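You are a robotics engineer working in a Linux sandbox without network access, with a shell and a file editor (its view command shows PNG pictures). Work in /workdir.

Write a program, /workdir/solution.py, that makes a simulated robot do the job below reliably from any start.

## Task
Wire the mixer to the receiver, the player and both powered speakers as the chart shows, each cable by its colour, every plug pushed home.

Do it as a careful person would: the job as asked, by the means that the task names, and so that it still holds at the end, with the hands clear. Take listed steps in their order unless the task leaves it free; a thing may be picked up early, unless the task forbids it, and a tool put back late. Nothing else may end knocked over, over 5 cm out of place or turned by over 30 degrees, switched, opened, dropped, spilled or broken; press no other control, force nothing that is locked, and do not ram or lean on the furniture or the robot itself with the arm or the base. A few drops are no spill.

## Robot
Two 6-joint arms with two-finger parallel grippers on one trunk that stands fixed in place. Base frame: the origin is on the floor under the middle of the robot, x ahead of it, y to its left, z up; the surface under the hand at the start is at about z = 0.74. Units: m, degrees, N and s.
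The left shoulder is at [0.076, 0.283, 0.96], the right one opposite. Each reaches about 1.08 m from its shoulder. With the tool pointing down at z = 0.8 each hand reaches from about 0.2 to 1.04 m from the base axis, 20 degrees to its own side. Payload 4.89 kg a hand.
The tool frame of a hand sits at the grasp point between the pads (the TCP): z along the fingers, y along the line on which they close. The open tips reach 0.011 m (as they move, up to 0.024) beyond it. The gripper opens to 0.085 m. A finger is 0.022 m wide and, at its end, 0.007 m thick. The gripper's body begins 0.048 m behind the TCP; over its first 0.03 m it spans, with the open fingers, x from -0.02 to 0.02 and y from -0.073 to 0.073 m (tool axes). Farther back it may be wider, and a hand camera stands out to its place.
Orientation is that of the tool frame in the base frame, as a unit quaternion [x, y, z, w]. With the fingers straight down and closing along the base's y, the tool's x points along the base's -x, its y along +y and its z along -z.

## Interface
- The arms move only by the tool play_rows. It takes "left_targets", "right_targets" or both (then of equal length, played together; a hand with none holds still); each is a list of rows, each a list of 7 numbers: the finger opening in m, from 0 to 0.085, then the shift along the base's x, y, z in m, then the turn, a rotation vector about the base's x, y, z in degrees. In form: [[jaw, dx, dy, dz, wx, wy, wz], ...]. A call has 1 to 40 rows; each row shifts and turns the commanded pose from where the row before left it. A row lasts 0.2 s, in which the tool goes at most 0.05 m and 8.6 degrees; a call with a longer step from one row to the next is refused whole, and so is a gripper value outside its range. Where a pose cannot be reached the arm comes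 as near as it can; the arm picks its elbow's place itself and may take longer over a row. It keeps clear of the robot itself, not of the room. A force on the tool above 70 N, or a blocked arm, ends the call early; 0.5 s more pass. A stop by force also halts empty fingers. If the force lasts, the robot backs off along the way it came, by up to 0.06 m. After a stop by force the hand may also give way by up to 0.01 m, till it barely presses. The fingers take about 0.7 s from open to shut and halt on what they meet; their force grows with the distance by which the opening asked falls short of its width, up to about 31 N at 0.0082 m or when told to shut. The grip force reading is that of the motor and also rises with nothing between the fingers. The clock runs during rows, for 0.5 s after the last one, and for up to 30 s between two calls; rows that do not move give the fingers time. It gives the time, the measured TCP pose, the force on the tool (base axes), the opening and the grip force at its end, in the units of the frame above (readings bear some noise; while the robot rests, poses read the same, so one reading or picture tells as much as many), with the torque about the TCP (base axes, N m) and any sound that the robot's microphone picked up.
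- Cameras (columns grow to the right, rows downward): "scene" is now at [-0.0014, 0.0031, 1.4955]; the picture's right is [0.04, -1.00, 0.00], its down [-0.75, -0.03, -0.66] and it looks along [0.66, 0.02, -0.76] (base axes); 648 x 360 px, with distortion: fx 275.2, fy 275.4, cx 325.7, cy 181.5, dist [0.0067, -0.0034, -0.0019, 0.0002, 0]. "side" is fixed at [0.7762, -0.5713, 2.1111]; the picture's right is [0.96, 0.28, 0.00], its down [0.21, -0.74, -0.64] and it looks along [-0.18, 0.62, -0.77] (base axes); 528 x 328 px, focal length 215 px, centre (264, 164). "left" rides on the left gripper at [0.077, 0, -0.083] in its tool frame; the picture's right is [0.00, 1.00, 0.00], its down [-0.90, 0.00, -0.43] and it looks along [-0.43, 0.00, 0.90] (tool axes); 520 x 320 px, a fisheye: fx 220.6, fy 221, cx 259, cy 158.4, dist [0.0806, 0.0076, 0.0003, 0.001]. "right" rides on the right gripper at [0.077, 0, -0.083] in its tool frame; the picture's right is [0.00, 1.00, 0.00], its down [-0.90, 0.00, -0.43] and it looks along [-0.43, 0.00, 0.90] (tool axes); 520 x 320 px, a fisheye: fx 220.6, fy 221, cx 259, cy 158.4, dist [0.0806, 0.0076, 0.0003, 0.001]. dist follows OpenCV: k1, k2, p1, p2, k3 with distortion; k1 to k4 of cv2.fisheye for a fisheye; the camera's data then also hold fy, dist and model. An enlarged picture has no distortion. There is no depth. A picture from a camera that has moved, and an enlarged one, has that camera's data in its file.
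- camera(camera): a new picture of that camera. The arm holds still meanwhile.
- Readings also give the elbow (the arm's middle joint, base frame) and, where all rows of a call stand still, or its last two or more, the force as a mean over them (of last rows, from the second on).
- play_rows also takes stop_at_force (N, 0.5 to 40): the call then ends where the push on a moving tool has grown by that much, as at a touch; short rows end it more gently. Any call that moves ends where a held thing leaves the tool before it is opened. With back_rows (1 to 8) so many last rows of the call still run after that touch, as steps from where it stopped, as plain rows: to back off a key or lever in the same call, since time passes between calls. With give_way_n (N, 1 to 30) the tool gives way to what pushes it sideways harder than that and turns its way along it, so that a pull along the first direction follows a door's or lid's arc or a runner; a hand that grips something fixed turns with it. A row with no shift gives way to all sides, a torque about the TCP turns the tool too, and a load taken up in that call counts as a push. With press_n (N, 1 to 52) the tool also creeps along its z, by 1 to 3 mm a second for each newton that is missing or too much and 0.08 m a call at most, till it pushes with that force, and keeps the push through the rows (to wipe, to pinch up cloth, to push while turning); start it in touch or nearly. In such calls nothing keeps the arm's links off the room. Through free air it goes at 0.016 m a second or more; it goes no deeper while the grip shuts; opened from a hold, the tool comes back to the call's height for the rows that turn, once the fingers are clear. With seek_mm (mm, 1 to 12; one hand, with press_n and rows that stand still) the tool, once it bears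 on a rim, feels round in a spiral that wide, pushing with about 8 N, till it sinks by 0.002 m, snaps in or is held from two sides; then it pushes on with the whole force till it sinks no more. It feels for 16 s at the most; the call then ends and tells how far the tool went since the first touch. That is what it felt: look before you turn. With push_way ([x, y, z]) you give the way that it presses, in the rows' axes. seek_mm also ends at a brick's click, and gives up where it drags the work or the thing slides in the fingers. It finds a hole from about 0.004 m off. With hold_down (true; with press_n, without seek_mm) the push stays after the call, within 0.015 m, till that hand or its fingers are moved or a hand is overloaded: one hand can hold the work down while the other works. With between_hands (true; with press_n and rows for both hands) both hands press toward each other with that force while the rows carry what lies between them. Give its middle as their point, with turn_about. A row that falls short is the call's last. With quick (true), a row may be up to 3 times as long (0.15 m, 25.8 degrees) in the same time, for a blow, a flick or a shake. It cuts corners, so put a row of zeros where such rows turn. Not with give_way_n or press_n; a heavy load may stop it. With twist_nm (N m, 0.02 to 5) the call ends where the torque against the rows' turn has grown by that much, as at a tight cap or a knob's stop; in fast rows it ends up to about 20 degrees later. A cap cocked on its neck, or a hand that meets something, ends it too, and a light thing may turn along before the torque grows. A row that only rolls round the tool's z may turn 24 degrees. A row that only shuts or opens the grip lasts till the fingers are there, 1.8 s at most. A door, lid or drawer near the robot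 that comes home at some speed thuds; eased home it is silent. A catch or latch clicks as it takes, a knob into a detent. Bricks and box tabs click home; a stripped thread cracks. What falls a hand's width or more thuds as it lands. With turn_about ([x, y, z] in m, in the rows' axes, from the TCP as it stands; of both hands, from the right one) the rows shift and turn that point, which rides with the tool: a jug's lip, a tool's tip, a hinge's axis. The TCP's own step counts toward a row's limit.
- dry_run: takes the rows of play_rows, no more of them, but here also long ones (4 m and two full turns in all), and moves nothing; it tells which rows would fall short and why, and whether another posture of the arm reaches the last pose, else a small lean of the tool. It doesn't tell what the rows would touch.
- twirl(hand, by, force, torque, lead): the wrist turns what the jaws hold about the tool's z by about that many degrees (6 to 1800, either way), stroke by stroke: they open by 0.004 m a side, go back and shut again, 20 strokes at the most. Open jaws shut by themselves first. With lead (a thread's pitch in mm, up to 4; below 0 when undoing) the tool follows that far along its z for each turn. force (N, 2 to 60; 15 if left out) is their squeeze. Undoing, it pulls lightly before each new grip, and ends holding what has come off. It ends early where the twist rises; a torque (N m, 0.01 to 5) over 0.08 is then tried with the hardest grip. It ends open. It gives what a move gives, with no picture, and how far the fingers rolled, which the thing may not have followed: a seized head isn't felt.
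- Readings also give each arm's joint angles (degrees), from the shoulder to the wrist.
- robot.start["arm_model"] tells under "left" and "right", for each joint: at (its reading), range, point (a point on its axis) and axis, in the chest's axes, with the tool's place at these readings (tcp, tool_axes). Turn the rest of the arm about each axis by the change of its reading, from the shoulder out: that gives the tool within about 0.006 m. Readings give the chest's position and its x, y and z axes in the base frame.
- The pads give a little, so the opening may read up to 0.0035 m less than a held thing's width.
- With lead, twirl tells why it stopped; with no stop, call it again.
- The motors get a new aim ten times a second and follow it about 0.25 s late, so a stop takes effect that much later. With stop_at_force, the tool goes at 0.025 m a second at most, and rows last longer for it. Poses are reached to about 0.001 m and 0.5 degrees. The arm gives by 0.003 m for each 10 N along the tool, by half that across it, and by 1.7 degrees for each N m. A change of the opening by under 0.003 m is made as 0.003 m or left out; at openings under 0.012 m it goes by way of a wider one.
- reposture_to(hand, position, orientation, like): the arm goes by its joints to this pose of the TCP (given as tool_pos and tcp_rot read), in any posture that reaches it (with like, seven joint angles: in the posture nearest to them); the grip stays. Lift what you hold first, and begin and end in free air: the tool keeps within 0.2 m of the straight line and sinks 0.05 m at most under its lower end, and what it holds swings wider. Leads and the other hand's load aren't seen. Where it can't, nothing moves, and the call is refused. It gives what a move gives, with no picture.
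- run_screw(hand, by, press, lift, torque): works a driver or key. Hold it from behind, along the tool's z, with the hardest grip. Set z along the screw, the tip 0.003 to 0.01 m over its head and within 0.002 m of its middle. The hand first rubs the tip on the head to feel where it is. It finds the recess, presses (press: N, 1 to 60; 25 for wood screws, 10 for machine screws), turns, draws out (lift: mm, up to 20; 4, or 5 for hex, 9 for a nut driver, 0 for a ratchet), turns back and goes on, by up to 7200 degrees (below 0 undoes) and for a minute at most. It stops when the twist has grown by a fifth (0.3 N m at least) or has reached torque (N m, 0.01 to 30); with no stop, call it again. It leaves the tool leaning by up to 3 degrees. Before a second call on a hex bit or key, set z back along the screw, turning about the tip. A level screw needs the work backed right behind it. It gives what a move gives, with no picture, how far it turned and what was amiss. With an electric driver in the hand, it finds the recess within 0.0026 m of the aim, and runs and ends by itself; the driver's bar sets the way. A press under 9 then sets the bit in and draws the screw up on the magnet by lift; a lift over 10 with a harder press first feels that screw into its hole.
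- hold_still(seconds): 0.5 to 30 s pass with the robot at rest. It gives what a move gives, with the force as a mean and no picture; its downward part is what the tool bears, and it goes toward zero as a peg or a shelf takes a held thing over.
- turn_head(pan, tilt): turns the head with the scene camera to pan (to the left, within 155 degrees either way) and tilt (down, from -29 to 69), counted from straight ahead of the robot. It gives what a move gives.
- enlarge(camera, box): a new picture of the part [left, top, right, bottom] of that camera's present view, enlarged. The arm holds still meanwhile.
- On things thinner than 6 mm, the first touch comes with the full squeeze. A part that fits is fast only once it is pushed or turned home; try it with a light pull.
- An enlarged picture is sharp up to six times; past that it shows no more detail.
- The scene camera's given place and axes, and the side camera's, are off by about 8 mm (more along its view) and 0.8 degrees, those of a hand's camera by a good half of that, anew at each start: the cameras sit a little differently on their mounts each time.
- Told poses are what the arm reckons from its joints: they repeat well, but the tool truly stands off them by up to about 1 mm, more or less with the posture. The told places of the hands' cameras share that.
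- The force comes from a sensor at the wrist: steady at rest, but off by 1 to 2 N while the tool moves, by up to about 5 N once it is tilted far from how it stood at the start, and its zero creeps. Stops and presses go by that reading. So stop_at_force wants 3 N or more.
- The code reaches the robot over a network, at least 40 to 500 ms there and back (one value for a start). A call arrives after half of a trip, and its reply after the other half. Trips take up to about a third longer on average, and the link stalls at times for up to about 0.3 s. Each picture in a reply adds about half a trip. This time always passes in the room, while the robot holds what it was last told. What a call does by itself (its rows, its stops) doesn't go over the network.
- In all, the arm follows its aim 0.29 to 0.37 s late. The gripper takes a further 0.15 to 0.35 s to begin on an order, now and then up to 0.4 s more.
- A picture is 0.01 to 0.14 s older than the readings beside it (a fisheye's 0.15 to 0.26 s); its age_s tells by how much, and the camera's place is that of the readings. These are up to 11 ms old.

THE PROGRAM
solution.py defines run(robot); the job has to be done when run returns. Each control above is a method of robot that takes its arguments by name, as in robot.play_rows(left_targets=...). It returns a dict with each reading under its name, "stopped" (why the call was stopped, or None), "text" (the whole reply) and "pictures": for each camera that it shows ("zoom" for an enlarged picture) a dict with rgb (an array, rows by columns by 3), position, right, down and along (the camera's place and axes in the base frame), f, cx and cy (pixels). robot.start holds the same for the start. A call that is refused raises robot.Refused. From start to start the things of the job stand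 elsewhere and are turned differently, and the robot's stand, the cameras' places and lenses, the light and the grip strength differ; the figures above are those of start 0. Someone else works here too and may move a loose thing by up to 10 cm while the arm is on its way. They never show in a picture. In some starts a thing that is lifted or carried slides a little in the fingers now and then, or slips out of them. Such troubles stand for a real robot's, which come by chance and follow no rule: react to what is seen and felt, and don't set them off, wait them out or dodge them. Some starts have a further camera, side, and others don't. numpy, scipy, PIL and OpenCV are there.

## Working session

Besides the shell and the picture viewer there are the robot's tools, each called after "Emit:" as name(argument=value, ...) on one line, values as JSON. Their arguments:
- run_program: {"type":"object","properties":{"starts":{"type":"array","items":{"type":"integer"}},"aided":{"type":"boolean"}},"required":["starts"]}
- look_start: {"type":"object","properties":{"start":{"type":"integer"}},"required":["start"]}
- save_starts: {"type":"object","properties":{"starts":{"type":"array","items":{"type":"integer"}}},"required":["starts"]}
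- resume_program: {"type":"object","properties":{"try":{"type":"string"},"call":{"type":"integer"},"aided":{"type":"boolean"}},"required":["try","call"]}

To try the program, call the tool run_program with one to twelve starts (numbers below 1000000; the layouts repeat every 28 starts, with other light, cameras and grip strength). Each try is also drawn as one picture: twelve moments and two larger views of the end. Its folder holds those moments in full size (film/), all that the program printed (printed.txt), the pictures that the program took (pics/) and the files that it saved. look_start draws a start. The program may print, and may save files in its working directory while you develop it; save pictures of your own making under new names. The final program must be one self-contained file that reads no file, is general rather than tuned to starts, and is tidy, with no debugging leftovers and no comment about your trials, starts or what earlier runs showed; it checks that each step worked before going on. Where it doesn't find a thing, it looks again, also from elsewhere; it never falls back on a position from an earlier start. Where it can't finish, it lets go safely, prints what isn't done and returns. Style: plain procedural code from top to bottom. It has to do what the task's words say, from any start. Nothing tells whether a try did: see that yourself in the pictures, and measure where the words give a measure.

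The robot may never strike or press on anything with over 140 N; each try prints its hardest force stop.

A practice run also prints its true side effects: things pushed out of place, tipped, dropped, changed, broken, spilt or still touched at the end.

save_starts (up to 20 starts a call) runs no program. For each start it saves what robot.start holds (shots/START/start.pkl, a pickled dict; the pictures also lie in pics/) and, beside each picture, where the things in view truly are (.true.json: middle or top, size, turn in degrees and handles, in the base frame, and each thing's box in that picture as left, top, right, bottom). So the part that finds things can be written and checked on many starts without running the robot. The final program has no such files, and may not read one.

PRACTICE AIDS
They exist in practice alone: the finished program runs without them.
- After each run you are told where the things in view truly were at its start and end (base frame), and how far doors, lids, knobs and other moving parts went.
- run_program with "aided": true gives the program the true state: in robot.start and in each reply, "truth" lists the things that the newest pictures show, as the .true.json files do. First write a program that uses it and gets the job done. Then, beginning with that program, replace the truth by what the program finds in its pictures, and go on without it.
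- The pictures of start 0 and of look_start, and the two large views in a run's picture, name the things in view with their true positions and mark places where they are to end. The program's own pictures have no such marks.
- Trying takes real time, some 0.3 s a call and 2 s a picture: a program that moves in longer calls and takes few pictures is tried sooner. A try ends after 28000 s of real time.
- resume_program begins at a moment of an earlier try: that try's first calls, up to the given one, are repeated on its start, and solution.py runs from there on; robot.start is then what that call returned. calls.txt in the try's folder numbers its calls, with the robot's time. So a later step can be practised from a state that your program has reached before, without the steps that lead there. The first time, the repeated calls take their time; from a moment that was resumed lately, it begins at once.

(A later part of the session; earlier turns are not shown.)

```bash
cd /workdir && cmp solution.py final_v021.py && cmp solution.py runs/021_start108/solution.py && echo "solution.py is the tested file"; cat mz.py; python3 mz.py 021/108 884 930 1 320 4; for s in 108 109 110 111 112 116 119 123 132 133; do echo "== $s"; cat runs/021_start$s/printed.txt; done
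```

```text
solution.py is the tested file
# montage of a run's own pictures: run from to step size cols
import sys,glob,cv2,numpy as np,re
d='runs/%s_start%s'%tuple(sys.argv[1].split('/')); a,b,st,sz,cols=map(int,sys.argv[2:7])
T={int(l.split()[0]):float(l.split()[1]) for l in open(d+'/calls.txt') if l.split()[0].isdigit()}
F=sorted((int(re.search(r'(\d+)_zoom',f)[1]),f) for f in glob.glob(d+'/pics/*zoom.png')); F=[x for x in F if a<=x[0]<=b][::st]
tiles=[]
for n,f in F:
    im=cv2.resize(cv2.imread(f),(sz,sz),interpolation=cv2.INTER_AREA); cv2.putText(im,'%d %ds'%(n,T.get(n,0)),(3,14),0,.45,(0,255,255),1); tiles.append(im)
tiles+=[0*tiles[0]]*(-len(tiles)%cols)
cv2.imwrite('v/mz.png',np.vstack([np.hstack(tiles[k:k+cols]) for k in range(0,len(tiles),cols)])); print(len(F))
15
== 108
At about 600 s a plug came out again.
At about 1148 s something slipped from the grip.
At about 1727 s something fell.
All ten plugs are home.
== 109
At about 459 s something fell.
All ten plugs are home.
== 110
All ten plugs are home.
== 111
At about 467 s something fell.
All ten plugs are home.
== 112
All ten plugs are home.
== 116
At about 1550 s a plug came out again.
At about 2398 s a plug came out again.
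All ten plugs are home.
== 119
All ten plugs are home.
== 123
All ten plugs are home.
== 132
At about 1201 s something fell.
At about 1201 s something slipped from the grip.
All ten plugs are home.
== 133
All ten plugs are home.
```

View /workdir/v/mz.png

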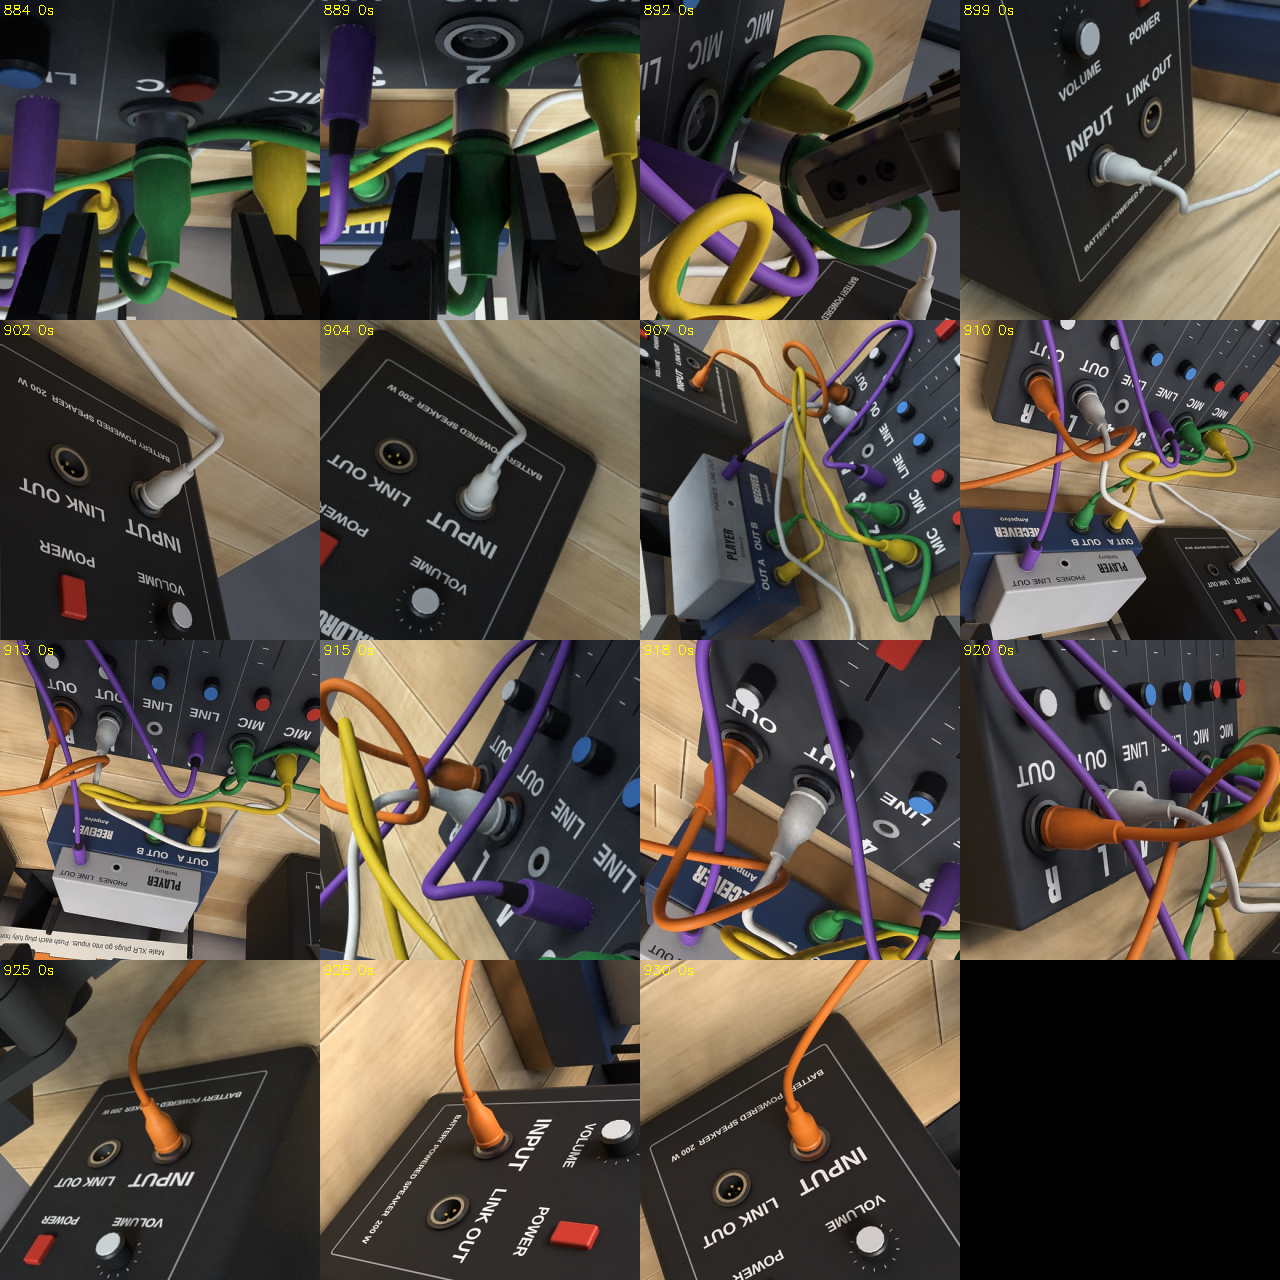

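```bash
cd /workdir && grep -nE "^(import|from) " solution.py; echo "-- file access / leftovers:"; grep -nE "open\(|imwrite|imread|pickle|np\.load|np\.save|truth|aided|debug|TODO|^class " solution.py; echo "-- words about trials:"; grep -niE "\b(trial|start [0-9]+|earlier run|layout)\b" solution.py; echo "-- prints:"; grep -n "print(" solution.py; python3 -m pyflakes solution.py 2>/dev/null; python3 -c "import solution; print(callable(solution.run))"; cmp solution.py runs/021_start133/solution.py && echo "unchanged since the last run"
```

```text
2:import itertools
3:import re
5:import cv2
6:import numpy as np
7:from scipy import ndimage
8:from scipy.optimize import least_squares
9:from scipy.spatial import cKDTree
10:from scipy.spatial.transform import Rotation
-- file access / leftovers:
-- words about trials:
-- prints:
766:            print(f"At about {world['reading']['time_s']:.0f} s {mishap}.")
2010:        print("Not done: the equipment wasn't found, so nothing is wired.")
2015:        print("The robot refused a call:", refusal)
2018:    print("Not done: " + ", ".join(missing) if missing else "All ten plugs are home.")
True
unchanged since the last run
```

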